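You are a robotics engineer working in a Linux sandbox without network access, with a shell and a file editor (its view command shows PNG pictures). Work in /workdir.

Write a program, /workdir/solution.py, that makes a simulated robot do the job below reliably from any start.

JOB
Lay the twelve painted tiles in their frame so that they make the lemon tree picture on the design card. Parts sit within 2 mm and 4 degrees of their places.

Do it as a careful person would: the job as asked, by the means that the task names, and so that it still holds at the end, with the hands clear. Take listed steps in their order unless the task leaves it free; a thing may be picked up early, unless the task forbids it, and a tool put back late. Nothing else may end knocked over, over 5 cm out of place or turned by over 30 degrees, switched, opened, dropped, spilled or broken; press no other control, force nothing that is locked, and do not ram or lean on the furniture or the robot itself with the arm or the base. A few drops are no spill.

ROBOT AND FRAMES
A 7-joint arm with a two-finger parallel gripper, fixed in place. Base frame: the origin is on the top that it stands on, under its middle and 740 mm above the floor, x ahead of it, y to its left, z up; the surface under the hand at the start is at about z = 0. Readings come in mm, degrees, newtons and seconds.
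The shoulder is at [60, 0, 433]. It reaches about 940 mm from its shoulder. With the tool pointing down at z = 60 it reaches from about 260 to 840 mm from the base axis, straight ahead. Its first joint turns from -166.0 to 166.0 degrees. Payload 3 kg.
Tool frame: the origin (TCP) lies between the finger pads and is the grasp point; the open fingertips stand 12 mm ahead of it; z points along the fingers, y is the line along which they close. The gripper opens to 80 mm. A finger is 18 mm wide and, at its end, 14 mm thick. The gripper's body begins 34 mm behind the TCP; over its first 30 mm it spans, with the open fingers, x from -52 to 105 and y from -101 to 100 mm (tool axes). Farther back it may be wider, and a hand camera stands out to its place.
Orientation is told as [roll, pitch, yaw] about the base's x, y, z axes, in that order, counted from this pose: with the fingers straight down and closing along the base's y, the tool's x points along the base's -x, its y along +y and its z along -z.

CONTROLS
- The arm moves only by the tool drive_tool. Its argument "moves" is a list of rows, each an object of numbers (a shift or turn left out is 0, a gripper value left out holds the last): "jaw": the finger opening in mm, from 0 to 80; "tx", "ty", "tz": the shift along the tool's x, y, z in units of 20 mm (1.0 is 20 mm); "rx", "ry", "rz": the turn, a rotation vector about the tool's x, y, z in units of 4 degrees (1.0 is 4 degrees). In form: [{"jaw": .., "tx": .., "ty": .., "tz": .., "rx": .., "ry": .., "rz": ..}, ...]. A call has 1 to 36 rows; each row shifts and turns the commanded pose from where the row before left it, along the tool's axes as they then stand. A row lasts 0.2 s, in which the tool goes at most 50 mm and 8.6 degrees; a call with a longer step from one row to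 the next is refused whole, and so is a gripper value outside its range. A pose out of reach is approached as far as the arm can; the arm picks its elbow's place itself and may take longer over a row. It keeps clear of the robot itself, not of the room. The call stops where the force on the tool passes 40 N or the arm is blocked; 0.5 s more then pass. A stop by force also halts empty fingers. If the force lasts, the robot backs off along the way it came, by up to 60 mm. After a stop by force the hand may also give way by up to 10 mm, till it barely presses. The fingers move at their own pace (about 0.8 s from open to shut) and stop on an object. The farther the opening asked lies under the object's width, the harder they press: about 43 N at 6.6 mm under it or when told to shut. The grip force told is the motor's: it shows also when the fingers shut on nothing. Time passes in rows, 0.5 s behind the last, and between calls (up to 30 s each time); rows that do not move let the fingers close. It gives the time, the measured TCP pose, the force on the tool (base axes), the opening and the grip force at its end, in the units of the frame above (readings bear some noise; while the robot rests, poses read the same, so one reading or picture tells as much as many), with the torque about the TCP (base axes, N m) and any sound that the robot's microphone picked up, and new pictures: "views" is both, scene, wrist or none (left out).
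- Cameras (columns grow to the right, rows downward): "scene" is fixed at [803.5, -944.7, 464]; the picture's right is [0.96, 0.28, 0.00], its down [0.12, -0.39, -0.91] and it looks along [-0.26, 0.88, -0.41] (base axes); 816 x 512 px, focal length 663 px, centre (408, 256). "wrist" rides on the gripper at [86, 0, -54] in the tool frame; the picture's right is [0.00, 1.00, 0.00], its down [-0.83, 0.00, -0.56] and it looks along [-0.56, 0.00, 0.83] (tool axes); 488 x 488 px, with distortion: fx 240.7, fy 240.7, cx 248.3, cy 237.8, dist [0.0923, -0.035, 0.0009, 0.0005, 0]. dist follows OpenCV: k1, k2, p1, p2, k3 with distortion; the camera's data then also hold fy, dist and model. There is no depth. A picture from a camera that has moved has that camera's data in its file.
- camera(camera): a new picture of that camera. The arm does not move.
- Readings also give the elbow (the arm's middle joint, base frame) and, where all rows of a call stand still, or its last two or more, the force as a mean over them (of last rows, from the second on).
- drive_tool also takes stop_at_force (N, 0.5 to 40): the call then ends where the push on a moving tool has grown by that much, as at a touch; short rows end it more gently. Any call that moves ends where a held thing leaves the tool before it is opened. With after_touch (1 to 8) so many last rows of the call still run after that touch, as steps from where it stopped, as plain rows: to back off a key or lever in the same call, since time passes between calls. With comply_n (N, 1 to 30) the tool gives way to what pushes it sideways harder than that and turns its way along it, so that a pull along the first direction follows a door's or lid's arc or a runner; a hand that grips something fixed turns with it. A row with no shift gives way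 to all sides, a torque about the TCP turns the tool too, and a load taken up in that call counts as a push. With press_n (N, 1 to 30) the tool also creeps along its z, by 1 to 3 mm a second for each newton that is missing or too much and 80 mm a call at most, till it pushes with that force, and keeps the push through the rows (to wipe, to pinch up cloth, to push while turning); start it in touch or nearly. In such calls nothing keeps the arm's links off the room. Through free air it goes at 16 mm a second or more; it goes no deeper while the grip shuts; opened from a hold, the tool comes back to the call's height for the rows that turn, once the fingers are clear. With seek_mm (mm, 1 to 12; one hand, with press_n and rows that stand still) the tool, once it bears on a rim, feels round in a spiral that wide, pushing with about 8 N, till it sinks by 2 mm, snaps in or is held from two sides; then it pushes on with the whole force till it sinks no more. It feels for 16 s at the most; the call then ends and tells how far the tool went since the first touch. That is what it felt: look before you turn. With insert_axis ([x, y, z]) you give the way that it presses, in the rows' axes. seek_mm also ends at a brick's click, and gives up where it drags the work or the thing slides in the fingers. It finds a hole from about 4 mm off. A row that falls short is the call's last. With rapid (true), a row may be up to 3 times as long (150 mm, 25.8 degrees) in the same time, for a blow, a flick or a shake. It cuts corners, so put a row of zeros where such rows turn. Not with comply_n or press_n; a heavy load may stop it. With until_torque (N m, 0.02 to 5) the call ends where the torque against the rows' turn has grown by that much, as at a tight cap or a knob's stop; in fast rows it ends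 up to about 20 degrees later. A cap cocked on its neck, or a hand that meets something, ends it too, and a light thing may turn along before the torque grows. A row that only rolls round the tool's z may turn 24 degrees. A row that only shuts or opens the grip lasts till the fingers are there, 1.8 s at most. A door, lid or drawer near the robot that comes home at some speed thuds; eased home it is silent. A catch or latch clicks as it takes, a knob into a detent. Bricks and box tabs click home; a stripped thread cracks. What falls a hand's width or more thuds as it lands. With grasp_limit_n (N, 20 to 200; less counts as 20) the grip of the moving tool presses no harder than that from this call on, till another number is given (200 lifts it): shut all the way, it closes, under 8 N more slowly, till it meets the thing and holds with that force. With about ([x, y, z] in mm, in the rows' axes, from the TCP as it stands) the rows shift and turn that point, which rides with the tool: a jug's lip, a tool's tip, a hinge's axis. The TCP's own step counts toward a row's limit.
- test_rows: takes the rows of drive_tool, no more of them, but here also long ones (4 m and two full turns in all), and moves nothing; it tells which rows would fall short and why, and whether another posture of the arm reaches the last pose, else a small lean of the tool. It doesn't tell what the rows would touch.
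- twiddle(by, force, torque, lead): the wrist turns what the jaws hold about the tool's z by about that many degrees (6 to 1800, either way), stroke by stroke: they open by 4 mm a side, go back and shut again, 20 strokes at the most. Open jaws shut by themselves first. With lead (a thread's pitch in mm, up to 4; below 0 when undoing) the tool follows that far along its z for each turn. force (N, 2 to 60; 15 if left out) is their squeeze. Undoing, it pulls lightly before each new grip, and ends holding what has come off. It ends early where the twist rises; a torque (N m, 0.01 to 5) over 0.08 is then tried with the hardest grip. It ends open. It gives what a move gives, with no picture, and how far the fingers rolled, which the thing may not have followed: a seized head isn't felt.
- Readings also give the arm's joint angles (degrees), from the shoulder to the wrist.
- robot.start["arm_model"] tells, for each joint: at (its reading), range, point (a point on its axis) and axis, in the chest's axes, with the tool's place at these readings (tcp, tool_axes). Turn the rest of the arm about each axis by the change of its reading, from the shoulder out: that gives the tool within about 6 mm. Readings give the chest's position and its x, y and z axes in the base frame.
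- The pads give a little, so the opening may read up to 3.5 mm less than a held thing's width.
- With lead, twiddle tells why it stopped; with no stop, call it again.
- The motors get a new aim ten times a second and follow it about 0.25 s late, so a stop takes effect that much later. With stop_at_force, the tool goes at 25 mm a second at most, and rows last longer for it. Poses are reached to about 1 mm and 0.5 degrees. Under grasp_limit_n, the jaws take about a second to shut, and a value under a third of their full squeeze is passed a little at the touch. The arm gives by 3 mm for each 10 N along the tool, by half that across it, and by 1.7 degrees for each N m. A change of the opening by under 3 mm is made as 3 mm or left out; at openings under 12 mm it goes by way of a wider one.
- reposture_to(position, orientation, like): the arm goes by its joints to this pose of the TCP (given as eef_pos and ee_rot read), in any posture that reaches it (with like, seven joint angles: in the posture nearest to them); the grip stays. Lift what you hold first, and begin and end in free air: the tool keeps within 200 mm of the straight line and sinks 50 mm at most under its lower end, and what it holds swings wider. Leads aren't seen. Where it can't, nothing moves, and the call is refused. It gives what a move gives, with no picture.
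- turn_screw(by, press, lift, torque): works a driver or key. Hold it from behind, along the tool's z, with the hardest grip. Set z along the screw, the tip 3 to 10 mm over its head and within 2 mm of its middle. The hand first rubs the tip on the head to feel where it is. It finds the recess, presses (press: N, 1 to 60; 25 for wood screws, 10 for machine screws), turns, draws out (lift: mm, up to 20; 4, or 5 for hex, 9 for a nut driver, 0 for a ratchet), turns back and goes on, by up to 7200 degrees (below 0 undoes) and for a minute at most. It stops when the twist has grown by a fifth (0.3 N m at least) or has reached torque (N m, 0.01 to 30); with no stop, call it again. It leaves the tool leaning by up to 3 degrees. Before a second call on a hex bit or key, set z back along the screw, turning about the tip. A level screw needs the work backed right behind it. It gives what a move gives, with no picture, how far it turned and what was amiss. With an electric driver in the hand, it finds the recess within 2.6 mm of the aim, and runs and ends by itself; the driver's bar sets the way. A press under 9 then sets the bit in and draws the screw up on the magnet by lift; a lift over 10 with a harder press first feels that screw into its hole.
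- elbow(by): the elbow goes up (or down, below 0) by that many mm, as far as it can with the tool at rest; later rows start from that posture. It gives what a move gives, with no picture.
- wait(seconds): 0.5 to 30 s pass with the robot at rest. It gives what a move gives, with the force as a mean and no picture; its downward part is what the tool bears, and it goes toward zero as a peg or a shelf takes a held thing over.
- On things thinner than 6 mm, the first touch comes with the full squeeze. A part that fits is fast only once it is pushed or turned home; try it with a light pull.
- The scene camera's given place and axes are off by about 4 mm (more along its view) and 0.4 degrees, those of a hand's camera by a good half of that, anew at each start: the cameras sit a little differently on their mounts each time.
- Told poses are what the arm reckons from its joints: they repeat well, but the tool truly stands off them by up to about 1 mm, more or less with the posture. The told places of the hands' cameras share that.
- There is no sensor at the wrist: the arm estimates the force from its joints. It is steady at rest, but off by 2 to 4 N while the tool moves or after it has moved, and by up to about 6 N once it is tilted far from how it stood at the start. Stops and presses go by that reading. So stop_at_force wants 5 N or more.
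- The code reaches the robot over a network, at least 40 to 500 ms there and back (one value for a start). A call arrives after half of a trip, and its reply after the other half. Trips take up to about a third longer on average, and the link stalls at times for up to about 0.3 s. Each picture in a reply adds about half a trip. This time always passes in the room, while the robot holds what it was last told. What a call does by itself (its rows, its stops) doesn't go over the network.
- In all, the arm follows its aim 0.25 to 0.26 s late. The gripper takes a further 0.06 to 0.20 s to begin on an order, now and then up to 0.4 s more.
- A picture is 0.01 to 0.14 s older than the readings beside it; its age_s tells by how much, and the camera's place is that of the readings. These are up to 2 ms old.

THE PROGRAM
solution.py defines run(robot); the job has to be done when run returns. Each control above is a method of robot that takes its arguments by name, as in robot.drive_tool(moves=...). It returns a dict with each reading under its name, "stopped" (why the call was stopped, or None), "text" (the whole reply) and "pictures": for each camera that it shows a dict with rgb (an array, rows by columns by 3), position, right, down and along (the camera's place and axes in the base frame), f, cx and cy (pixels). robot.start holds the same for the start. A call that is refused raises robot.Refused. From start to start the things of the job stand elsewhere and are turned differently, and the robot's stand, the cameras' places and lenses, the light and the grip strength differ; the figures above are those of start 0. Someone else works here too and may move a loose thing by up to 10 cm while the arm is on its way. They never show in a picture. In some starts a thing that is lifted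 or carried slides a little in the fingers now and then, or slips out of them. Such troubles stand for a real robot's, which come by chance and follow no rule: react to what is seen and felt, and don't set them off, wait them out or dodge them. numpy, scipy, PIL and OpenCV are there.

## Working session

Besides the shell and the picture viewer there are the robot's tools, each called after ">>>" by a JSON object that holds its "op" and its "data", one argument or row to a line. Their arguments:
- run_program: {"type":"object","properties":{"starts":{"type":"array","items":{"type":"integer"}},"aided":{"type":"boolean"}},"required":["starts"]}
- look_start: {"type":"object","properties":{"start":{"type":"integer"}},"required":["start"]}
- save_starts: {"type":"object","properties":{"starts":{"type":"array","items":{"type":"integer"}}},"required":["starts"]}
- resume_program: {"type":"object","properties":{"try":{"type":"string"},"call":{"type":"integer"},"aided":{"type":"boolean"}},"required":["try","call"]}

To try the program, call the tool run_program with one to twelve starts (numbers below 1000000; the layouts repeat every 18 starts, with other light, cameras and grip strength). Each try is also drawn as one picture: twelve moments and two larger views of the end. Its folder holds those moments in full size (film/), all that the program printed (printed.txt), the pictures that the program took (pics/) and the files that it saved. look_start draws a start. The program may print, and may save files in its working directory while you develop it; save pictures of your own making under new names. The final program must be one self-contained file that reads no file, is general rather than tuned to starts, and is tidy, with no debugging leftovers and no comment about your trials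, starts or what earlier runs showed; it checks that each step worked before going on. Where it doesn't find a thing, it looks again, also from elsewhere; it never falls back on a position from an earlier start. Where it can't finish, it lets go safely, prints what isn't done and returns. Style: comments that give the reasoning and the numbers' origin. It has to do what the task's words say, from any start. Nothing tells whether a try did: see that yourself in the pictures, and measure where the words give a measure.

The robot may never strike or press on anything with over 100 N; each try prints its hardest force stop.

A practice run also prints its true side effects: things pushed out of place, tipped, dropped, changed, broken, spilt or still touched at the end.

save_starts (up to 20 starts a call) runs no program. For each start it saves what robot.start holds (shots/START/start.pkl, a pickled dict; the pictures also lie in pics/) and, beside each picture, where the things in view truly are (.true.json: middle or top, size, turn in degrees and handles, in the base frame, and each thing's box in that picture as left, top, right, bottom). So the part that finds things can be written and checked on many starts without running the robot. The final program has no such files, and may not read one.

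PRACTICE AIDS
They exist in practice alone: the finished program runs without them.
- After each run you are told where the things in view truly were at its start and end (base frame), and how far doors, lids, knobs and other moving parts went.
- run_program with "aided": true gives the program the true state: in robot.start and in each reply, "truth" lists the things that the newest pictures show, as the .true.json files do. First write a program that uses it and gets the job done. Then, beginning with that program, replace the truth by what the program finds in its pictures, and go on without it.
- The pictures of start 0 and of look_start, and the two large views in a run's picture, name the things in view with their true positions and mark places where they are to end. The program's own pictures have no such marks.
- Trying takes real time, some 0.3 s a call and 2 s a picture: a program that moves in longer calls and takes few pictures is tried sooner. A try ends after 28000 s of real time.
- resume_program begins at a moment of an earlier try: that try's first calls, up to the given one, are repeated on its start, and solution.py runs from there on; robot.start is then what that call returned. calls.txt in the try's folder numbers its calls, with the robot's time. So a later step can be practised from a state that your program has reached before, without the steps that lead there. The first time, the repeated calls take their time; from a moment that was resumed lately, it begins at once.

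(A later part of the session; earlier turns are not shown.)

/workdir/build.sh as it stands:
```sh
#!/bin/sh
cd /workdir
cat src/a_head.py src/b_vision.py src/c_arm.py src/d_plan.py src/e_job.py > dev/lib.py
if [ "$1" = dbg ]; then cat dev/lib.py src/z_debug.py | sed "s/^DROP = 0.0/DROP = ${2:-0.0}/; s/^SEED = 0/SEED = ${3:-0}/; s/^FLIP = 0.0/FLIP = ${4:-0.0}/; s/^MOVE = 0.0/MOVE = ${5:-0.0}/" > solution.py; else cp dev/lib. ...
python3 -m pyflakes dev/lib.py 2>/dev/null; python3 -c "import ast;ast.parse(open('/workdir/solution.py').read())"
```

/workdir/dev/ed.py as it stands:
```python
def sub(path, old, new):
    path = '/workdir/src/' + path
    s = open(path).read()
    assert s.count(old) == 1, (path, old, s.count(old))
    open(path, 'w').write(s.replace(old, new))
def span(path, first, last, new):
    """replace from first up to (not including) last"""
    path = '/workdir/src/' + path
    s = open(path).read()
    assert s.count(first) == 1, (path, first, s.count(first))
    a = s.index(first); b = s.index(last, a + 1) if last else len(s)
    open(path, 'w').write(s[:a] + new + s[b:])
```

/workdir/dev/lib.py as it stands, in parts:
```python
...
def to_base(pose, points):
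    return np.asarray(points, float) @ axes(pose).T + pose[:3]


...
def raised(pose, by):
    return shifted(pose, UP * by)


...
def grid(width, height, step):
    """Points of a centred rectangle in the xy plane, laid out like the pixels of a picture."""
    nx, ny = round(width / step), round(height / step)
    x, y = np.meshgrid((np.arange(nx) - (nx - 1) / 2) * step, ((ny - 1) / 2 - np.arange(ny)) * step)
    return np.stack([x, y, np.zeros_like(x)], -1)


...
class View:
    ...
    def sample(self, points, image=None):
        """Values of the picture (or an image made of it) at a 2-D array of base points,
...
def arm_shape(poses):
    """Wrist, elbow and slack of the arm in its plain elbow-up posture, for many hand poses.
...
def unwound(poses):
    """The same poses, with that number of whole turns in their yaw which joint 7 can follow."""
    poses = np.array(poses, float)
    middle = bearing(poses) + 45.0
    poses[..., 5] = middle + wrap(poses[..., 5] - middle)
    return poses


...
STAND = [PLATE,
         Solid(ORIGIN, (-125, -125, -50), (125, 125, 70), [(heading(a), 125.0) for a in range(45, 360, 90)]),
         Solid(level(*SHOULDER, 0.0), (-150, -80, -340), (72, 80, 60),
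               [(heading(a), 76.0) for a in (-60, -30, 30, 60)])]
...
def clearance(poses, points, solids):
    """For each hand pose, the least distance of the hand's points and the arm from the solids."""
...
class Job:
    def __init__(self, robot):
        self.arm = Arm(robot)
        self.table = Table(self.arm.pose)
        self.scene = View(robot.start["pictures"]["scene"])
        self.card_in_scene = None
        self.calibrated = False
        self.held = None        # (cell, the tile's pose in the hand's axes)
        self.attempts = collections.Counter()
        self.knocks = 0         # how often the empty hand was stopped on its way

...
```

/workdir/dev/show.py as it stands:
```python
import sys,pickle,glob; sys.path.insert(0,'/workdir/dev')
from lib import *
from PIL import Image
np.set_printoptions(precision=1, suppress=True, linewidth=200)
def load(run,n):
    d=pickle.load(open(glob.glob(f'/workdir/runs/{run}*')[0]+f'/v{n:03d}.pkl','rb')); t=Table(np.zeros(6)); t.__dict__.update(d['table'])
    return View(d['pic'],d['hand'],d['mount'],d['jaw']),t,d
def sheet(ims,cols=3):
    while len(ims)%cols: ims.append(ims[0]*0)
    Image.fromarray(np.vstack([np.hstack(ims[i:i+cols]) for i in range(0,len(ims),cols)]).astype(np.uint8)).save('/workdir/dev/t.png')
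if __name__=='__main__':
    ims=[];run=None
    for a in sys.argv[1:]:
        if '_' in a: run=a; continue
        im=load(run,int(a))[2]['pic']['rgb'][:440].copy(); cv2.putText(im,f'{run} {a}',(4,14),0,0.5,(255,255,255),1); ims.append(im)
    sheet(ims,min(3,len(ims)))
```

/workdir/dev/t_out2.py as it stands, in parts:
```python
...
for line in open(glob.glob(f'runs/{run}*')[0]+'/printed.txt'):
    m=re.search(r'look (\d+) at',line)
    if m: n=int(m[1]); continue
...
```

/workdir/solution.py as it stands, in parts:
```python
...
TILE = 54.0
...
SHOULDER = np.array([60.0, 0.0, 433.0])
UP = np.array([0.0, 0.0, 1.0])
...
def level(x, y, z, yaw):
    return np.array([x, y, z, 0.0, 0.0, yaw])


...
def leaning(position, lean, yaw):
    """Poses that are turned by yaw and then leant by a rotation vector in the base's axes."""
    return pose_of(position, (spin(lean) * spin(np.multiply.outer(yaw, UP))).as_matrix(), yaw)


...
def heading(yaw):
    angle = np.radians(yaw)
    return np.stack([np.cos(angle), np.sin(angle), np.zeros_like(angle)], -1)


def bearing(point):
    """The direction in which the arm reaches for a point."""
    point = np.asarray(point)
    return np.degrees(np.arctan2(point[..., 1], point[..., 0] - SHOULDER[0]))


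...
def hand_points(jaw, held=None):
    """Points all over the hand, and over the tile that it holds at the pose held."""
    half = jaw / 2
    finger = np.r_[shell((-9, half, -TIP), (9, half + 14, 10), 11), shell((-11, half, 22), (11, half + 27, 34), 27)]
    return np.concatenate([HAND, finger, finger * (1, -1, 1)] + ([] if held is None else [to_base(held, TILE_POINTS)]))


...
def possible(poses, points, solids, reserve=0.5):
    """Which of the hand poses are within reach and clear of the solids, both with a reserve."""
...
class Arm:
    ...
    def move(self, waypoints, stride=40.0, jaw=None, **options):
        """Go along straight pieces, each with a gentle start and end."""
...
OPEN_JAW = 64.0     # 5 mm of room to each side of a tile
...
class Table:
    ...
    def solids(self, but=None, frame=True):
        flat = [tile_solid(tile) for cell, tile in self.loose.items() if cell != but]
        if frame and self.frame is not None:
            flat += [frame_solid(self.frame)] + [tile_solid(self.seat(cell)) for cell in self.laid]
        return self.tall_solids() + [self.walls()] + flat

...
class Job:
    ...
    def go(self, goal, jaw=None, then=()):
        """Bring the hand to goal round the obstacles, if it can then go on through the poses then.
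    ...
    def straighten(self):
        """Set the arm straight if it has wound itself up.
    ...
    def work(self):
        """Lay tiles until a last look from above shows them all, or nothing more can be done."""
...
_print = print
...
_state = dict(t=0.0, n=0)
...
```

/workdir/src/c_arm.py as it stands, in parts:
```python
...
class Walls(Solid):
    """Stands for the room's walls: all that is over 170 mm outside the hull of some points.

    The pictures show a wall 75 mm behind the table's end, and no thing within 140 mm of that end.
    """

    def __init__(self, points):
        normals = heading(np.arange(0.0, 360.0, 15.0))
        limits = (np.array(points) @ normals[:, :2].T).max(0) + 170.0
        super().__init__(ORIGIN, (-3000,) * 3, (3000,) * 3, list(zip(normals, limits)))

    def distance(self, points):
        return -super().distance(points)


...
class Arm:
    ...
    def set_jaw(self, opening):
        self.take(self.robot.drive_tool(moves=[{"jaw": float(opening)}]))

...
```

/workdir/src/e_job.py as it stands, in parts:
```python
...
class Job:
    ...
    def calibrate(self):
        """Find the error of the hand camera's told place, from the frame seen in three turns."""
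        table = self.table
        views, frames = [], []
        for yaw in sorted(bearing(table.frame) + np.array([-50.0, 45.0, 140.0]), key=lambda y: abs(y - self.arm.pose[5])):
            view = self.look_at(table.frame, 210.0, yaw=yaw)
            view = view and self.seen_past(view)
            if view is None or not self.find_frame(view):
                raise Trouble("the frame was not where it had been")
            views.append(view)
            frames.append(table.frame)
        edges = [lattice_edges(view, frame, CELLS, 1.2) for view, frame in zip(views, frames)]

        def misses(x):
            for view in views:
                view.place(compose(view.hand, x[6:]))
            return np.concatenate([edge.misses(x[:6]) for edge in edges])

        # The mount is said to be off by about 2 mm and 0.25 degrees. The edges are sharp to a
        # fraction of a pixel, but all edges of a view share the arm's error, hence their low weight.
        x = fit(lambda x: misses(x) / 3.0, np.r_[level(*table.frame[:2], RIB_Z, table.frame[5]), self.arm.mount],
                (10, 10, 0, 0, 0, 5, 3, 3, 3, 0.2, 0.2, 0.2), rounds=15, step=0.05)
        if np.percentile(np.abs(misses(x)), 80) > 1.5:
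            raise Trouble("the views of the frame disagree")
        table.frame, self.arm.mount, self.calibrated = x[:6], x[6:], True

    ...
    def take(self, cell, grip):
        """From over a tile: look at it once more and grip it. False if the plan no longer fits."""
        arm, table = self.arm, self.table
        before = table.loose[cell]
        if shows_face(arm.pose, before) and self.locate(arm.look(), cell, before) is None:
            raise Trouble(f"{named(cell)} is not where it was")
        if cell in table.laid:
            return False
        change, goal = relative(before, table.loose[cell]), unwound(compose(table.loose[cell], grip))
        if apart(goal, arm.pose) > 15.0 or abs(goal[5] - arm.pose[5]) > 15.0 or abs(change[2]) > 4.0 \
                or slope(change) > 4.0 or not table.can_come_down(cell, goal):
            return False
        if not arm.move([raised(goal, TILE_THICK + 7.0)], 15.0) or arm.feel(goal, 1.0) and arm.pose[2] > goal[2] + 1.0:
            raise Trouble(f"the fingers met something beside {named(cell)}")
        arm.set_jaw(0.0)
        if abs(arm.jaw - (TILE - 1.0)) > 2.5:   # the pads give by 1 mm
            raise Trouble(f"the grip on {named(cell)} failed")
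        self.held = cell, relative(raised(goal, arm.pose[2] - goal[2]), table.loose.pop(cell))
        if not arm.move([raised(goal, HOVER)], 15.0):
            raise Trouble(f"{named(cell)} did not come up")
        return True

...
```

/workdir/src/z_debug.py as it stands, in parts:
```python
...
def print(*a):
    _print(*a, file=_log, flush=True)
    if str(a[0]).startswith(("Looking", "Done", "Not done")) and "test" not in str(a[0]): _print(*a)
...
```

```bash
cd /workdir && python3 - <<'E'
import json,glob
for s in range(18):
    d={}
    for f in glob.glob(f'shots/{s}/pics/*.true.json'):
        for t in json.load(open(f))['things']:
            if t['name']!='painted tile': d[t['name']]=t
    fr,c=d.get('tile frame'),d.get('design card')
    print(s, fr and (fr['centre'],fr['yaw']), c and (c['centre'],c['yaw']), fr and c and round((fr['yaw']-c['yaw']+180)%360-180), [k for k in (fr or {}) if k not in('name','centre','size','yaw','tilt','foot_top_z','box')])
E
cat > dev/t_f.py <<'E'
from show import *
ims=[]
for run in ['031_start35','031_start32','031_start33','031_start38']:
    import re
    n=None
    L=open(f'/workdir/runs/{run}/log.txt').read().split('\n')
    for l in L:
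        m=re.search(r'look (\d+)',l)
        if m: n=int(m.group(1))
        if 'calibrate' in l: break
    for k in (n-2,n):
        v,t,d=load(run,k)
        t2=load(run,n+1)[1]
        img,seen=v.sample(to_base(raised(t2.frame,2),grid(300,240,0.75)))
        img=img.copy(); cv2.putText(img,f'{run} {k} yaw {t2.frame[5]:.0f}',(4,12),0,0.4,(255,255,255),1); ims.append(img)
sheet(ims,4)
E
cd dev && python3 t_f.py
```

```text
0 ([534.0, -112.0, 10.0], 46.0) ([763.0, 46.0, 133.0], -41.0) 87 []
1 ([348.0, -305.0, 10.0], 4.0) None None []
2 ([446.0, 214.0, 10.0], 77.0) None None []
3 ([479.0, -51.0, 10.0], -53.0) ([718.0, 92.0, 133.0], -50.0) -3 []
4 ([524.0, 131.0, 10.0], -136.0) ([732.0, -101.0, 133.0], -134.0) -2 []
5 ([527.0, -98.0, 10.0], -48.0) None None []
6 ([467.0, -73.0, 10.0], 51.0) ([640.0, 160.0, 133.0], -48.0) 99 []
7 ([303.0, -298.0, 10.0], -121.0) None None []
8 ([360.0, 297.0, 10.0], -12.0) None None []
9 ([288.0, -364.0, 10.0], -85.0) ([542.0, -429.0, 133.0], -91.0) 6 []
10 ([537.0, -155.0, 10.0], -45.0) None None []
11 ([220.0, -440.0, 10.0], -90.0) ([511.0, -458.0, 133.0], -90.0) 0 []
12 ([473.0, -1.0, 10.0], 45.0) ([269.0, 276.0, 133.0], 45.0) 0 []
13 ([435.0, 220.0, 10.0], 69.0) ([526.0, 580.0, 133.0], -4.0) 73 []
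14 ([499.0, 347.0, 10.0], -5.0) None None []
15 ([516.0, -142.0, 10.0], -41.0) None None []
16 ([467.0, -85.0, 10.0], -45.0) None None []
17 ([452.0, -113.0, 10.0], -131.0) None None []
```

View /workdir/dev/t.png

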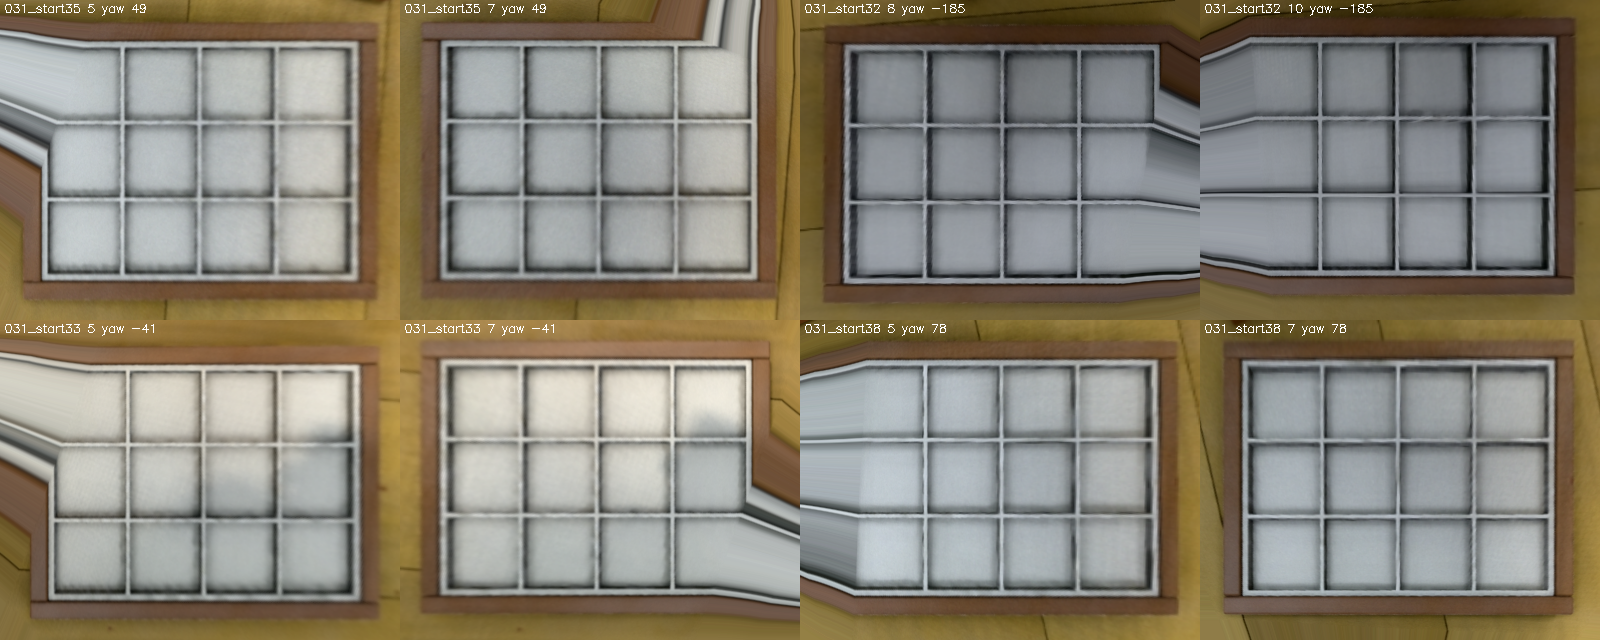

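```bash
cd /workdir && python3 - <<'E'
import json,glob,re
import numpy as np
for s in range(18):
    fr=[t for f in glob.glob(f'shots/{s}/pics/*.true.json') for t in json.load(open(f))['things'] if t['name']=='tile frame'][0]
    card=None
    for f in sorted(glob.glob('runs/0[123]*/log.txt')):
        n=int(re.search(r'start(\d+)',f).group(1))
        if n%18==s:
            m=re.search(r'read_card \[\] None \[(.*?)\]',open(f).read())
            if m: card=[float(x) for x in m.group(1).split()]
    w=lambda a:round((a+180)%360-180)
    b=np.degrees(np.arctan2(fr['centre'][1],fr['centre'][0]))
    print(s, fr['centre'][:2], fr['yaw'], card and (card[0],card[1],card[5]), 'rel card', card and w(fr['yaw']-card[5]), 'rel bearing', w(fr['yaw']-b+90))
E
```

```text
0 [534.0, -112.0] 46.0 (744.7, 23.9, -41.1) rel card 87 rel bearing 148
1 [348.0, -305.0] 4.0 (342.7, -72.0, 3.4) rel card 1 rel bearing 135
2 [446.0, 214.0] 77.0 (416.9, 532.1, -0.7) rel card 78 rel bearing 141
3 [479.0, -51.0] -53.0 (691.6, 70.6, -49.9) rel card -3 rel bearing 43
4 [524.0, 131.0] -136.0 (713.7, -83.2, -133.4) rel card -3 rel bearing -60
5 [527.0, -98.0] -48.0 (682.9, 86.9, -52.2) rel card 4 rel bearing 53
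6 [467.0, -73.0] 51.0 (622.6, 142.0, -47.7) rel card 99 rel bearing 150
7 [303.0, -298.0] -121.0 (601.3, 29.2, -44.2) rel card -77 rel bearing 14
8 [360.0, 297.0] -12.0 (333.3, 530.6, 2.7) rel card -15 rel bearing 38
9 [288.0, -364.0] -85.0 (509.2, -429.0, -90.7) rel card 6 rel bearing 57
10 [537.0, -155.0] -45.0 (703.9, 17.5, -46.9) rel card 2 rel bearing 61
11 [220.0, -440.0] -90.0 (483.4, -459.8, -89.8) rel card 0 rel bearing 63
12 [473.0, -1.0] 45.0 (292.7, 257.4, 45.1) rel card 0 rel bearing 135
13 [435.0, 220.0] 69.0 (524.2, 554.6, -3.9) rel card 73 rel bearing 132
14 [499.0, 347.0] -5.0 (520.1, -120.0, -177.4) rel card 172 rel bearing 50
15 [516.0, -142.0] -41.0 (655.7, 32.1, -44.9) rel card 4 rel bearing 64
16 [467.0, -85.0] -45.0 (648.0, 139.3, -41.0) rel card -4 rel bearing 55
17 [452.0, -113.0] -131.0 (634.2, 130.3, -35.0) rel card -96 rel bearing -27
```

```bash
cd /workdir && ./build.sh && awk '{ if (length($0)>115) print FILENAME": "FNR": "length($0)}' src/[a-e]*.py; awk '{l=length($0); h[int(l/10)*10]++} END {for (k in h) print k, h[k]}' solution.py | sort -n; python3 -m pyflakes solution.py; python3 - <<'E'
import ast,re
src=open('/workdir/solution.py').read()
t=ast.parse(src)
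names=[n.name for n in ast.walk(t) if isinstance(n,(ast.FunctionDef,ast.ClassDef))]+[x.id for n in t.body if isinstance(n,ast.Assign) for tg in n.targets for x in ast.walk(tg) if isinstance(x,ast.Name)]
for n in names:
    if len(re.findall(r'\b'+n+r'\b',src))<2: print('unused',n)
E
```

```text
src/b_vision.py: 419: 117
src/b_vision.py: 508: 116
src/c_arm.py: 72: 116
src/c_arm.py: 73: 119
src/c_arm.py: 172: 118
src/d_plan.py: 81: 116
src/e_job.py: 82: 116
src/e_job.py: 118: 117
src/e_job.py: 160: 122
src/e_job.py: 301: 116
src/e_job.py: 317: 119
src/e_job.py: 481: 119
0 320
10 108
20 210
30 185
40 137
50 118
60 120
70 129
80 137
90 222
100 100
110 22
120 1
python3.13: No module named pyflakes
```

```bash
cd /workdir && cat > dev/wind.py <<'E'

_prep = Job.prepare
def _prep2(self):
    _prep(self)
    if _state.get("wound"): return
    _state["wound"] = True
    arm = self.arm
    for reach, z in ((328, 100), (380, 70), (328, 100)):
        b = bearing(self.table.frame)
        p = SHOULDER * (1, 1, 0) + (reach - 60) * heading(b) + UP * z
        poses = [leaning(p, 12.0 * heading(a), b + 45.0) for a in np.arange(0, 391, 15.0)]
        if not possible(np.array(poses), hand_points(80.0), self.table.solids(), 10.0).all(): print("no room", reach); continue
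        if not self.go(poses[0]): continue
        arm.move(poses[1:] + [level(*p, b + 45.0)], 10.0)
        _print("wound", reach, np.round(arm.joints))
        if abs(arm.joints[4]) > 100: break
    self.straighten()
    _print("straightened", np.round(arm.joints), np.round(arm.pose))
    raise SystemExit
Job.prepare = _prep2
def run(robot):
    try: Job(robot).work()
    except SystemExit: pass
E
./build.sh dbg 0.0 0 && cat dev/wind.py >> solution.py
```

```text
(no output)
```

>>> {"op": "run_program", "data": {
  "starts": [2,8,9,11]
}}

```text
start 2: the program ran to its end; ended at 74 s after 28 calls; force stops 0; side effects: none; picture: runs/032_start2/film.png
truly, at the start (base frame, mm): tile frame middle [446.0, 214.0, 10.0], turned 77.0 degrees; painted tile middle [725.0, 407.0, 6.0], turned 111.0 degrees; painted tile middle [37.0, 317.0, 6.0], turned 141.0 degrees; painted tile middle [728.0, -1.0, 6.0], turned 110.0 degrees; painted tile middle [245.0, 220.0, 6.0], turned 176.0 degrees; painted tile middle [692.0, 200.0, 6.0], turned 54.0 degrees; painted tile middle [693.0, 507.0, 6.0], turned -149.0 degrees; painted tile middle [254.0, 128.0, 6.0], turned 107.0 degrees; painted tile middle [210.0, 367.0, 6.0], turned 173.0 degrees; painted tile middle [679.0, 314.0, 7.0], turned -41.0 degrees; painted tile middle [169.0, 469.0, 7.0], turned -103.0 degrees; painted tile middle [693.0, 103.0, 7.0], turned 40.0 degrees; painted tile middle [142.0, 263.0, 7.0], turned 134.0 degrees
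truly, at the end (base frame, mm): tile frame middle [446.0, 214.0, 10.0], turned 77.0 degrees; painted tile middle [725.0, 407.0, 6.0], turned 111.0 degrees; painted tile middle [37.0, 317.0, 6.0], turned 141.0 degrees; painted tile middle [728.0, -1.0, 6.0], turned 110.0 degrees; painted tile middle [245.0, 220.0, 6.0], turned 176.0 degrees; painted tile middle [692.0, 200.0, 6.0], turned 54.0 degrees; painted tile middle [693.0, 507.0, 6.0], turned -149.0 degrees; painted tile middle [254.0, 128.0, 6.0], turned 107.0 degrees; painted tile middle [210.0, 367.0, 6.0], turned 173.0 degrees; painted tile middle [679.0, 314.0, 7.0], turned -41.0 degrees; painted tile middle [169.0, 469.0, 7.0], turned -103.0 degrees; painted tile middle [693.0, 103.0, 7.0], turned 40.0 degrees; painted tile middle [142.0, 263.0, 7.0], turned 134.0 degrees; design card middle [419.0, 557.0, 133.0], turned -1.0 degrees
straightened [ 28. -13.   0. 142.   0.  51. -45.] [457. 212. 375.   0.   0.  73.]

start 8: the program ran to its end; ended at 64 s after 25 calls; force stops 0; side effects: none; picture: runs/032_start8/film.png
truly, at the start (base frame, mm): tile frame middle [360.0, 297.0, 10.0], turned -12.0 degrees; painted tile middle [420.0, 70.0, 6.0], turned -98.0 degrees; painted tile middle [188.0, 106.0, 6.0], turned 87.0 degrees; painted tile middle [561.0, 136.0, 6.0], turned 93.0 degrees; painted tile middle [147.0, 262.0, 6.0], turned -175.0 degrees; painted tile middle [704.0, 393.0, 6.0], turned -134.0 degrees; painted tile middle [682.0, 291.0, 6.0], turned 107.0 degrees; painted tile middle [-28.0, 380.0, 6.0], turned -27.0 degrees; painted tile middle [-65.0, 271.0, 6.0], turned 82.0 degrees; painted tile middle [674.0, 204.0, 7.0], turned -115.0 degrees; painted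 tile middle [147.0, 377.0, 7.0], turned -68.0 degrees; painted tile middle [586.0, 368.0, 7.0], turned -86.0 degrees; painted tile middle [51.0, 264.0, 7.0], turned 19.0 degrees
truly, at the end (base frame, mm): tile frame middle [360.0, 297.0, 10.0], turned -12.0 degrees; painted tile middle [420.0, 70.0, 6.0], turned -98.0 degrees; painted tile middle [188.0, 106.0, 6.0], turned 87.0 degrees; painted tile middle [561.0, 136.0, 6.0], turned 93.0 degrees; painted tile middle [147.0, 262.0, 6.0], turned -175.0 degrees; painted tile middle [704.0, 393.0, 6.0], turned -134.0 degrees; painted tile middle [682.0, 291.0, 6.0], turned 107.0 degrees; painted tile middle [-28.0, 380.0, 6.0], turned -27.0 degrees; painted tile middle [-65.0, 271.0, 6.0], turned 82.0 degrees; painted tile middle [674.0, 204.0, 7.0], turned -115.0 degrees; painted tile middle [147.0, 377.0, 7.0], turned -68.0 degrees; painted tile middle [586.0, 368.0, 7.0], turned -86.0 degrees; painted tile middle [51.0, 264.0, 7.0], turned 19.0 degrees; design card middle [331.0, 557.0, 133.0], turned 3.0 degrees
straightened [ 42. -12.   2. 141.   1.  51. -46.] [382. 315. 375.   0.   0.  90.]

start 9: the program ran to its end; ended at 46 s after 19 calls; force stops 0; side effects: none; picture: runs/032_start9/film.png
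truly, at the start (base frame, mm): tile frame middle [288.0, -364.0, 10.0], turned -85.0 degrees; painted tile middle [241.0, -652.0, 6.0], turned 31.0 degrees; painted tile middle [177.0, -79.0, 6.0], turned -77.0 degrees; painted tile middle [119.0, -716.0, 6.0], turned 89.0 degrees; painted tile middle [80.0, -201.0, 6.0], turned -77.0 degrees; painted tile middle [105.0, -324.0, 6.0], turned -177.0 degrees; painted tile middle [330.0, -698.0, 6.0], turned 154.0 degrees; painted tile middle [181.0, -160.0, 6.0], turned -16.0 degrees; painted tile middle [364.0, -170.0, 6.0], turned 86.0 degrees; painted tile middle [94.0, -629.0, 7.0], turned 165.0 degrees; painted tile middle [522.0, -152.0, 7.0], turned -99.0 degrees; painted tile middle [464.0, -700.0, 7.0], turned -41.0 degrees; painted tile middle [372.0, -88.0, 7.0], turned -94.0 degrees; design card middle [542.0, -429.0, 133.0], turned -91.0 degrees
truly, at the end (base frame, mm): tile frame middle [288.0, -364.0, 10.0], turned -85.0 degrees; painted tile middle [241.0, -652.0, 6.0], turned 31.0 degrees; painted tile middle [177.0, -79.0, 6.0], turned -77.0 degrees; painted tile middle [119.0, -716.0, 6.0], turned 89.0 degrees; painted tile middle [80.0, -201.0, 6.0], turned -77.0 degrees; painted tile middle [105.0, -324.0, 6.0], turned -177.0 degrees; painted tile middle [330.0, -698.0, 6.0], turned 154.0 degrees; painted tile middle [181.0, -160.0, 6.0], turned -16.0 degrees; painted tile middle [364.0, -170.0, 6.0], turned 86.0 degrees; painted tile middle [94.0, -629.0, 7.0], turned 165.0 degrees; painted tile middle [522.0, -152.0, 7.0], turned -99.0 degrees; painted tile middle [464.0, -700.0, 7.0], turned -41.0 degrees; painted tile middle [372.0, -88.0, 7.0], turned -94.0 degrees; design card middle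 [542.0, -429.0, 133.0], turned -91.0 degrees
straightened [ -80.   17.   19.  150.  -20.   15. -118.] [ 291. -358.  156.    0.   -0.   75.]

start 11: the program ran to its end; ended at 49 s after 19 calls; force stops 0; side effects: none; picture: runs/032_start11/film.png
truly, at the start (base frame, mm): tile frame middle [220.0, -440.0, 10.0], turned -90.0 degrees; painted tile middle [284.0, -639.0, 6.0], turned -12.0 degrees; painted tile middle [102.0, -243.0, 6.0], turned -73.0 degrees; painted tile middle [338.0, -737.0, 6.0], turned -19.0 degrees; painted tile middle [195.0, -225.0, 6.0], turned 19.0 degrees; painted tile middle [63.0, -619.0, 6.0], turned 67.0 degrees; painted tile middle [253.0, -783.0, 6.0], turned -170.0 degrees; painted tile middle [15.0, -340.0, 6.0], turned -61.0 degrees; painted tile middle [424.0, -162.0, 6.0], turned -120.0 degrees; painted tile middle [170.0, -667.0, 7.0], turned 164.0 degrees; painted tile middle [250.0, -2.0, 7.0], turned 86.0 degrees; painted tile middle [88.0, -760.0, 7.0], turned -138.0 degrees; painted tile middle [369.0, -336.0, 7.0], turned 6.0 degrees; design card middle [511.0, -458.0, 133.0], turned -90.0 degrees
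truly, at the end (base frame, mm): tile frame middle [220.0, -440.0, 10.0], turned -90.0 degrees; painted tile middle [284.0, -639.0, 6.0], turned -12.0 degrees; painted tile middle [102.0, -243.0, 6.0], turned -73.0 degrees; painted tile middle [338.0, -737.0, 6.0], turned -19.0 degrees; painted tile middle [195.0, -225.0, 6.0], turned 19.0 degrees; painted tile middle [63.0, -619.0, 6.0], turned 67.0 degrees; painted tile middle [253.0, -783.0, 6.0], turned -170.0 degrees; painted tile middle [15.0, -340.0, 6.0], turned -61.0 degrees; painted tile middle [424.0, -162.0, 6.0], turned -120.0 degrees; painted tile middle [170.0, -667.0, 7.0], turned 164.0 degrees; painted tile middle [250.0, -2.0, 7.0], turned 86.0 degrees; painted tile middle [88.0, -760.0, 7.0], turned -138.0 degrees; painted tile middle [369.0, -336.0, 7.0], turned 6.0 degrees; design card middle [511.0, -458.0, 133.0], turned -90.0 degrees
straightened [ -89.   20.   16.  143.  -18.   19. -132.] [ 223. -435.  157.    0.    0.   75.]
```

```bash
cd /workdir && tail -n 6 runs/032_start{2,9}/log.txt | cut -c1-160; cd dev; python3 - <<'E'
from lib import *
np.set_printoptions(precision=1,suppress=True,linewidth=200)
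for reach,z in ((328,100),(380,70),(388,100),(440,70)):
    p=SHOULDER*(1,1,0)+(reach-60)*heading(0.)+UP*z
    poses=np.array([leaning(p,12.0*heading(a),45.0) for a in np.arange(0,391,45.0)])
    print(reach,z,arm_shape(unwound(poses))[2], clearance(poses,hand_points(80.),STAND))
E
```

```text
==> runs/032_start2/log.txt <==
  [62s] calibrate [] None ([-85.78, -2.18, 52.63, 145.79, 0.15, 89.92], array([446.5, 213.2,  18. ,   0. ,   0. ,  77.4]))
no room 328
no room 380
no room 328
  [69s] unwind [] None [ 27. -13.   1. 142.   0.  51.  43.]
  [74s] unwind [] None [ 28. -13.   0. 142.   0.  51. -45.]

==> runs/032_start9/log.txt <==
    [46s] look 6 at [ 290.9 -358.1  155.5    0.    -0.2   75.3] q [ -80   17   19  150  -20   15 -118]
  [46s] find_frame [] True [ 289.2 -363.4   14.5   -0.1    0.1  -85.2]
  [46s] calibrate [] None ([-87.58, 1.3, 58.29, 145.8, 0.07, 90.1], array([ 288. , -364.3,   18. ,    0. ,    0. ,  -85.2]))
no room 328
no room 380
no room 328
328 100 [  1.   20.7  29.4  20.7   1.  -14.6 -18.4 -14.6   1. ] [58.8 66.1 69.7 66.1 58.8 28.7 14.9 28.7 58.8]
380 70 [18.2 30.5 34.9 30.5 18.2  2.  -6.8  2.  18.2] [49.  47.  49.  56.4 49.  47.  49.  56.4 49. ]
388 100 [23.7 36.  40.4 36.  23.7  7.7 -0.8  7.7 23.7] [78.5 77.  79.  80.1 78.5 77.  74.9 84.3 78.5]
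440 70 [25.7 37.8 42.2 37.8 25.7 10.5  2.5 10.5 25.7] [49.  47.  49.  56.4 49.  47.  49.  56.4 49. ]
```

```bash
cd /workdir && sed -i 's/(reach - 60) \* heading/reach * heading/; s/if not possible(np.array(poses), hand_points(80.0), self.table.solids(), 10.0).all()/if clearance(np.array(poses), hand_points(80.0), self.table.solids()).min() < 5/; s/if not self.go(poses\[0\]): continue/if not self.go(level(*p, b + 45.0)): print("no go"); continue/; s/arm.move(poses\[1:\]/arm.move(poses/' dev/wind.py && ./build.sh dbg 0.0 0 && cat dev/wind.py >> solution.py
```

```text
(no output)
```

>>> {"op": "run_program", "data": {
  "starts": [2,14,17]
}}

```text
start 2: the program ran to its end; ended at 110 s after 52 calls; force stops 0; side effects: none; picture: runs/033_start2/film.png
truly, at the start (base frame, mm): tile frame middle [446.0, 214.0, 10.0], turned 77.0 degrees; painted tile middle [725.0, 407.0, 6.0], turned 111.0 degrees; painted tile middle [37.0, 317.0, 6.0], turned 141.0 degrees; painted tile middle [728.0, -1.0, 6.0], turned 110.0 degrees; painted tile middle [245.0, 220.0, 6.0], turned 176.0 degrees; painted tile middle [692.0, 200.0, 6.0], turned 54.0 degrees; painted tile middle [693.0, 507.0, 6.0], turned -149.0 degrees; painted tile middle [254.0, 128.0, 6.0], turned 107.0 degrees; painted tile middle [210.0, 367.0, 6.0], turned 173.0 degrees; painted tile middle [679.0, 314.0, 7.0], turned -41.0 degrees; painted tile middle [169.0, 469.0, 7.0], turned -103.0 degrees; painted tile middle [693.0, 103.0, 7.0], turned 40.0 degrees; painted tile middle [142.0, 263.0, 7.0], turned 134.0 degrees
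truly, at the end (base frame, mm): tile frame middle [489.0, 244.0, 10.0], turned 74.0 degrees; painted tile middle [725.0, 407.0, 6.0], turned 111.0 degrees; painted tile middle [37.0, 317.0, 6.0], turned 141.0 degrees; painted tile middle [728.0, -1.0, 6.0], turned 110.0 degrees; painted tile middle [245.0, 220.0, 6.0], turned 176.0 degrees; painted tile middle [692.0, 200.0, 6.0], turned 54.0 degrees; painted tile middle [693.0, 507.0, 6.0], turned -149.0 degrees; painted tile middle [254.0, 128.0, 6.0], turned 107.0 degrees; painted tile middle [210.0, 367.0, 6.0], turned 173.0 degrees; painted tile middle [679.0, 314.0, 7.0], turned -41.0 degrees; painted tile middle [169.0, 469.0, 7.0], turned -103.0 degrees; painted tile middle [693.0, 103.0, 7.0], turned 40.0 degrees; painted tile middle [142.0, 263.0, 7.0], turned 134.0 degrees; design card middle [419.0, 557.0, 133.0], turned -1.0 degrees
wound 328 [ 28.  22.   4. 164.  11.  -6. -54.]
wound 380 [ 14.  32.   3. 147. -58.   2.   1.]
wound 328 [  46.   33.  -27.  140. -126.  -18.   76.]
straightened [ 28. -13.   1. 142.   0.  51. -46.] [454. 217. 375.  -0.  -0.  74.]

start 14: the program ran to its end; ended at 98 s after 59 calls; force stops 0; side effects: none; picture: runs/033_start14/film.png
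truly, at the start (base frame, mm): tile frame middle [499.0, 347.0, 10.0], turned -5.0 degrees; painted tile middle [178.0, 7.0, 6.0], turned -33.0 degrees; painted tile middle [778.0, -3.0, 6.0], turned -13.0 degrees; painted tile middle [485.0, 49.0, 6.0], turned 172.0 degrees; painted tile middle [401.0, 158.0, 6.0], turned 87.0 degrees; painted tile middle [280.0, 178.0, 6.0], turned -129.0 degrees; painted tile middle [92.0, 296.0, 6.0], turned -153.0 degrees; painted tile middle [523.0, 172.0, 6.0], turned -134.0 degrees; painted tile middle [730.0, 219.0, 6.0], turned 16.0 degrees; painted tile middle [313.0, 51.0, 7.0], turned 170.0 degrees; painted tile middle [673.0, 100.0, 7.0], turned 72.0 degrees; painted tile middle [272.0, 343.0, 7.0], turned 70.0 degrees; painted tile middle [839.0, 190.0, 7.0], turned -86.0 degrees
truly, at the end (base frame, mm): tile frame middle [499.0, 347.0, 10.0], turned -5.0 degrees; painted tile middle [178.0, 7.0, 6.0], turned -33.0 degrees; painted tile middle [778.0, -3.0, 6.0], turned -13.0 degrees; painted tile middle [485.0, 49.0, 6.0], turned 172.0 degrees; painted tile middle [401.0, 158.0, 6.0], turned 87.0 degrees; painted tile middle [280.0, 178.0, 6.0], turned -129.0 degrees; painted tile middle [92.0, 296.0, 6.0], turned -153.0 degrees; painted tile middle [523.0, 172.0, 6.0], turned -134.0 degrees; painted tile middle [730.0, 219.0, 6.0], turned 16.0 degrees; painted tile middle [313.0, 51.0, 7.0], turned 170.0 degrees; painted tile middle [673.0, 100.0, 7.0], turned 72.0 degrees; painted tile middle [272.0, 343.0, 7.0], turned 70.0 degrees; painted tile middle [839.0, 190.0, 7.0], turned -86.0 degrees
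wound 328 [  52.   33.  -23.  138. -133.  -17.   83.]
straightened [ 38. -12.   0. 141.   0.  51. -45.] [415. 278. 374.   0.   0.  83.]

start 17: the program ran to its end; ended at 70 s after 40 calls; force stops 0; side effects: none; picture: runs/033_start17/film.png
truly, at the start (base frame, mm): tile frame middle [452.0, -113.0, 10.0], turned -131.0 degrees; painted tile middle [671.0, -184.0, 6.0], turned -151.0 degrees; painted tile middle [420.0, 96.0, 6.0], turned -144.0 degrees; painted tile middle [547.0, -321.0, 6.0], turned 33.0 degrees; painted tile middle [297.0, 280.0, 6.0], turned 118.0 degrees; painted tile middle [610.0, -259.0, 6.0], turned 172.0 degrees; painted tile middle [725.0, -297.0, 6.0], turned 75.0 degrees; painted tile middle [210.0, -119.0, 6.0], turned -139.0 degrees; painted tile middle [350.0, 177.0, 6.0], turned -49.0 degrees; painted tile middle [456.0, -392.0, 7.0], turned 0.0 degrees; painted tile middle [333.0, 43.0, 7.0], turned -158.0 degrees; painted tile middle [749.0, -102.0, 7.0], turned 175.0 degrees; painted tile middle [256.0, 92.0, 7.0], turned -18.0 degrees
truly, at the end (base frame, mm): tile frame middle [452.0, -113.0, 10.0], turned -131.0 degrees; painted tile middle [671.0, -184.0, 6.0], turned -151.0 degrees; painted tile middle [420.0, 96.0, 6.0], turned -144.0 degrees; painted tile middle [547.0, -321.0, 6.0], turned 33.0 degrees; painted tile middle [297.0, 280.0, 6.0], turned 118.0 degrees; painted tile middle [610.0, -259.0, 6.0], turned 172.0 degrees; painted tile middle [725.0, -297.0, 6.0], turned 75.0 degrees; painted tile middle [210.0, -119.0, 6.0], turned -139.0 degrees; painted tile middle [350.0, 177.0, 6.0], turned -49.0 degrees; painted tile middle [456.0, -392.0, 7.0], turned 0.0 degrees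; painted tile middle [333.0, 43.0, 7.0], turned -158.0 degrees; painted tile middle [749.0, -102.0, 7.0], turned 175.0 degrees; painted tile middle [256.0, 92.0, 7.0], turned -18.0 degrees; design card middle [649.0, 153.0, 133.0], turned -35.0 degrees
wound 328 [  -1.   32.  -25.  140. -127.  -17.   76.]
straightened [-18. -12.   2. 142.   0.  51. -45.] [ 492. -124.  374.    0.    0.   29.]
```

```bash
cd /workdir/dev && python3 - <<'E'
from ed import sub
sub('e_job.py','''        if abs(arm.jaw - (TILE - 1.0)) > 2.5:   # the pads give by 1 mm
''','''        if abs(arm.jaw - (TILE - 1.0)) > 2.5:   # the pads give by 1 mm
            arm.set_jaw(OPEN_JAW)               # so that nothing is lifted by a corner
''')
sub('e_job.py','''        for yaw in sorted(bearing(table.frame) + np.array([-50.0, 45.0, 140.0]), key=lambda y: abs(y - self.arm.pose[5])):
''','''        yaws = bearing(table.frame) + np.array([-50.0, 45.0, 140.0])    # spread over joint 7's range
        for yaw in sorted(yaws, key=lambda yaw: abs(yaw - self.arm.pose[5])):
''')
sub('c_arm.py','''    The pictures show a wall 75 mm behind the table's end, and no thing within 140 mm of that end.
''','''    A wall may stand 75 mm behind the table's end (triangulated), and things lie 140 mm or more
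    in from that end. That leaves 45 mm in reserve.
''')
E
cd .. && git diff --stat 2>/dev/null; diff -r src src_bak5; ./build.sh && awk 'length($0)>120' solution.py; grep -n -i -E "trial|test|debug|earlier|start [0-9]|runs?\b|TODO|pickle|open\(" solution.py
```

```text
diff -r src/c_arm.py src_bak5/c_arm.py
122,123c122
<     A wall may stand 75 mm behind the table's end (triangulated), and things lie 140 mm or more
<     in from that end. That leaves 45 mm in reserve.
---
>     The pictures show a wall 75 mm behind the table's end, and no thing within 140 mm of that end.
diff -r src/e_job.py src_bak5/e_job.py
160,161c160
<         yaws = bearing(table.frame) + np.array([-50.0, 45.0, 140.0])    # spread over joint 7's range
<         for yaw in sorted(yaws, key=lambda yaw: abs(yaw - self.arm.pose[5])):
---
>         for yaw in sorted(bearing(table.frame) + np.array([-50.0, 45.0, 140.0]), key=lambda y: abs(y - self.arm.pose[5])):
322d320
<             arm.set_jaw(OPEN_JAW)               # so that nothing is lifted by a corner
324:    front, run = -card[2] / np.tan(np.radians(CARD_LEAN)), CARD_HEIGHT / np.tan(np.radians(CARD_LEAN))
327:                    for y, z in ((0.0, 0.0), (run, CARD_HEIGHT), (run, 0.0))])
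451:    # The paint runs 0.7 mm down a side that shows; elsewhere the rounded edge makes the outline.
664:        # Next to a tile so little of a rib shows that only the shortest reach finds its edge.
704:    The slack is how far (mm or degrees) the tightest limit is away, below 0 out of reach.
1009:        return len(poses) > 36 or "fall short" not in self.robot.test_rows(moves=self.rows(poses))["text"]
1200:            if cv2.pointPolygonTest(ground, tuple(spot[:2]), False) > 0 \
1807:def run(robot):
```

```bash
cd /workdir && ./build.sh dbg 0.25 1 && grep -n "^DROP\|^SEED" solution.py
```

```text
1817:DROP = 0.25
1870:SEED = 1
```

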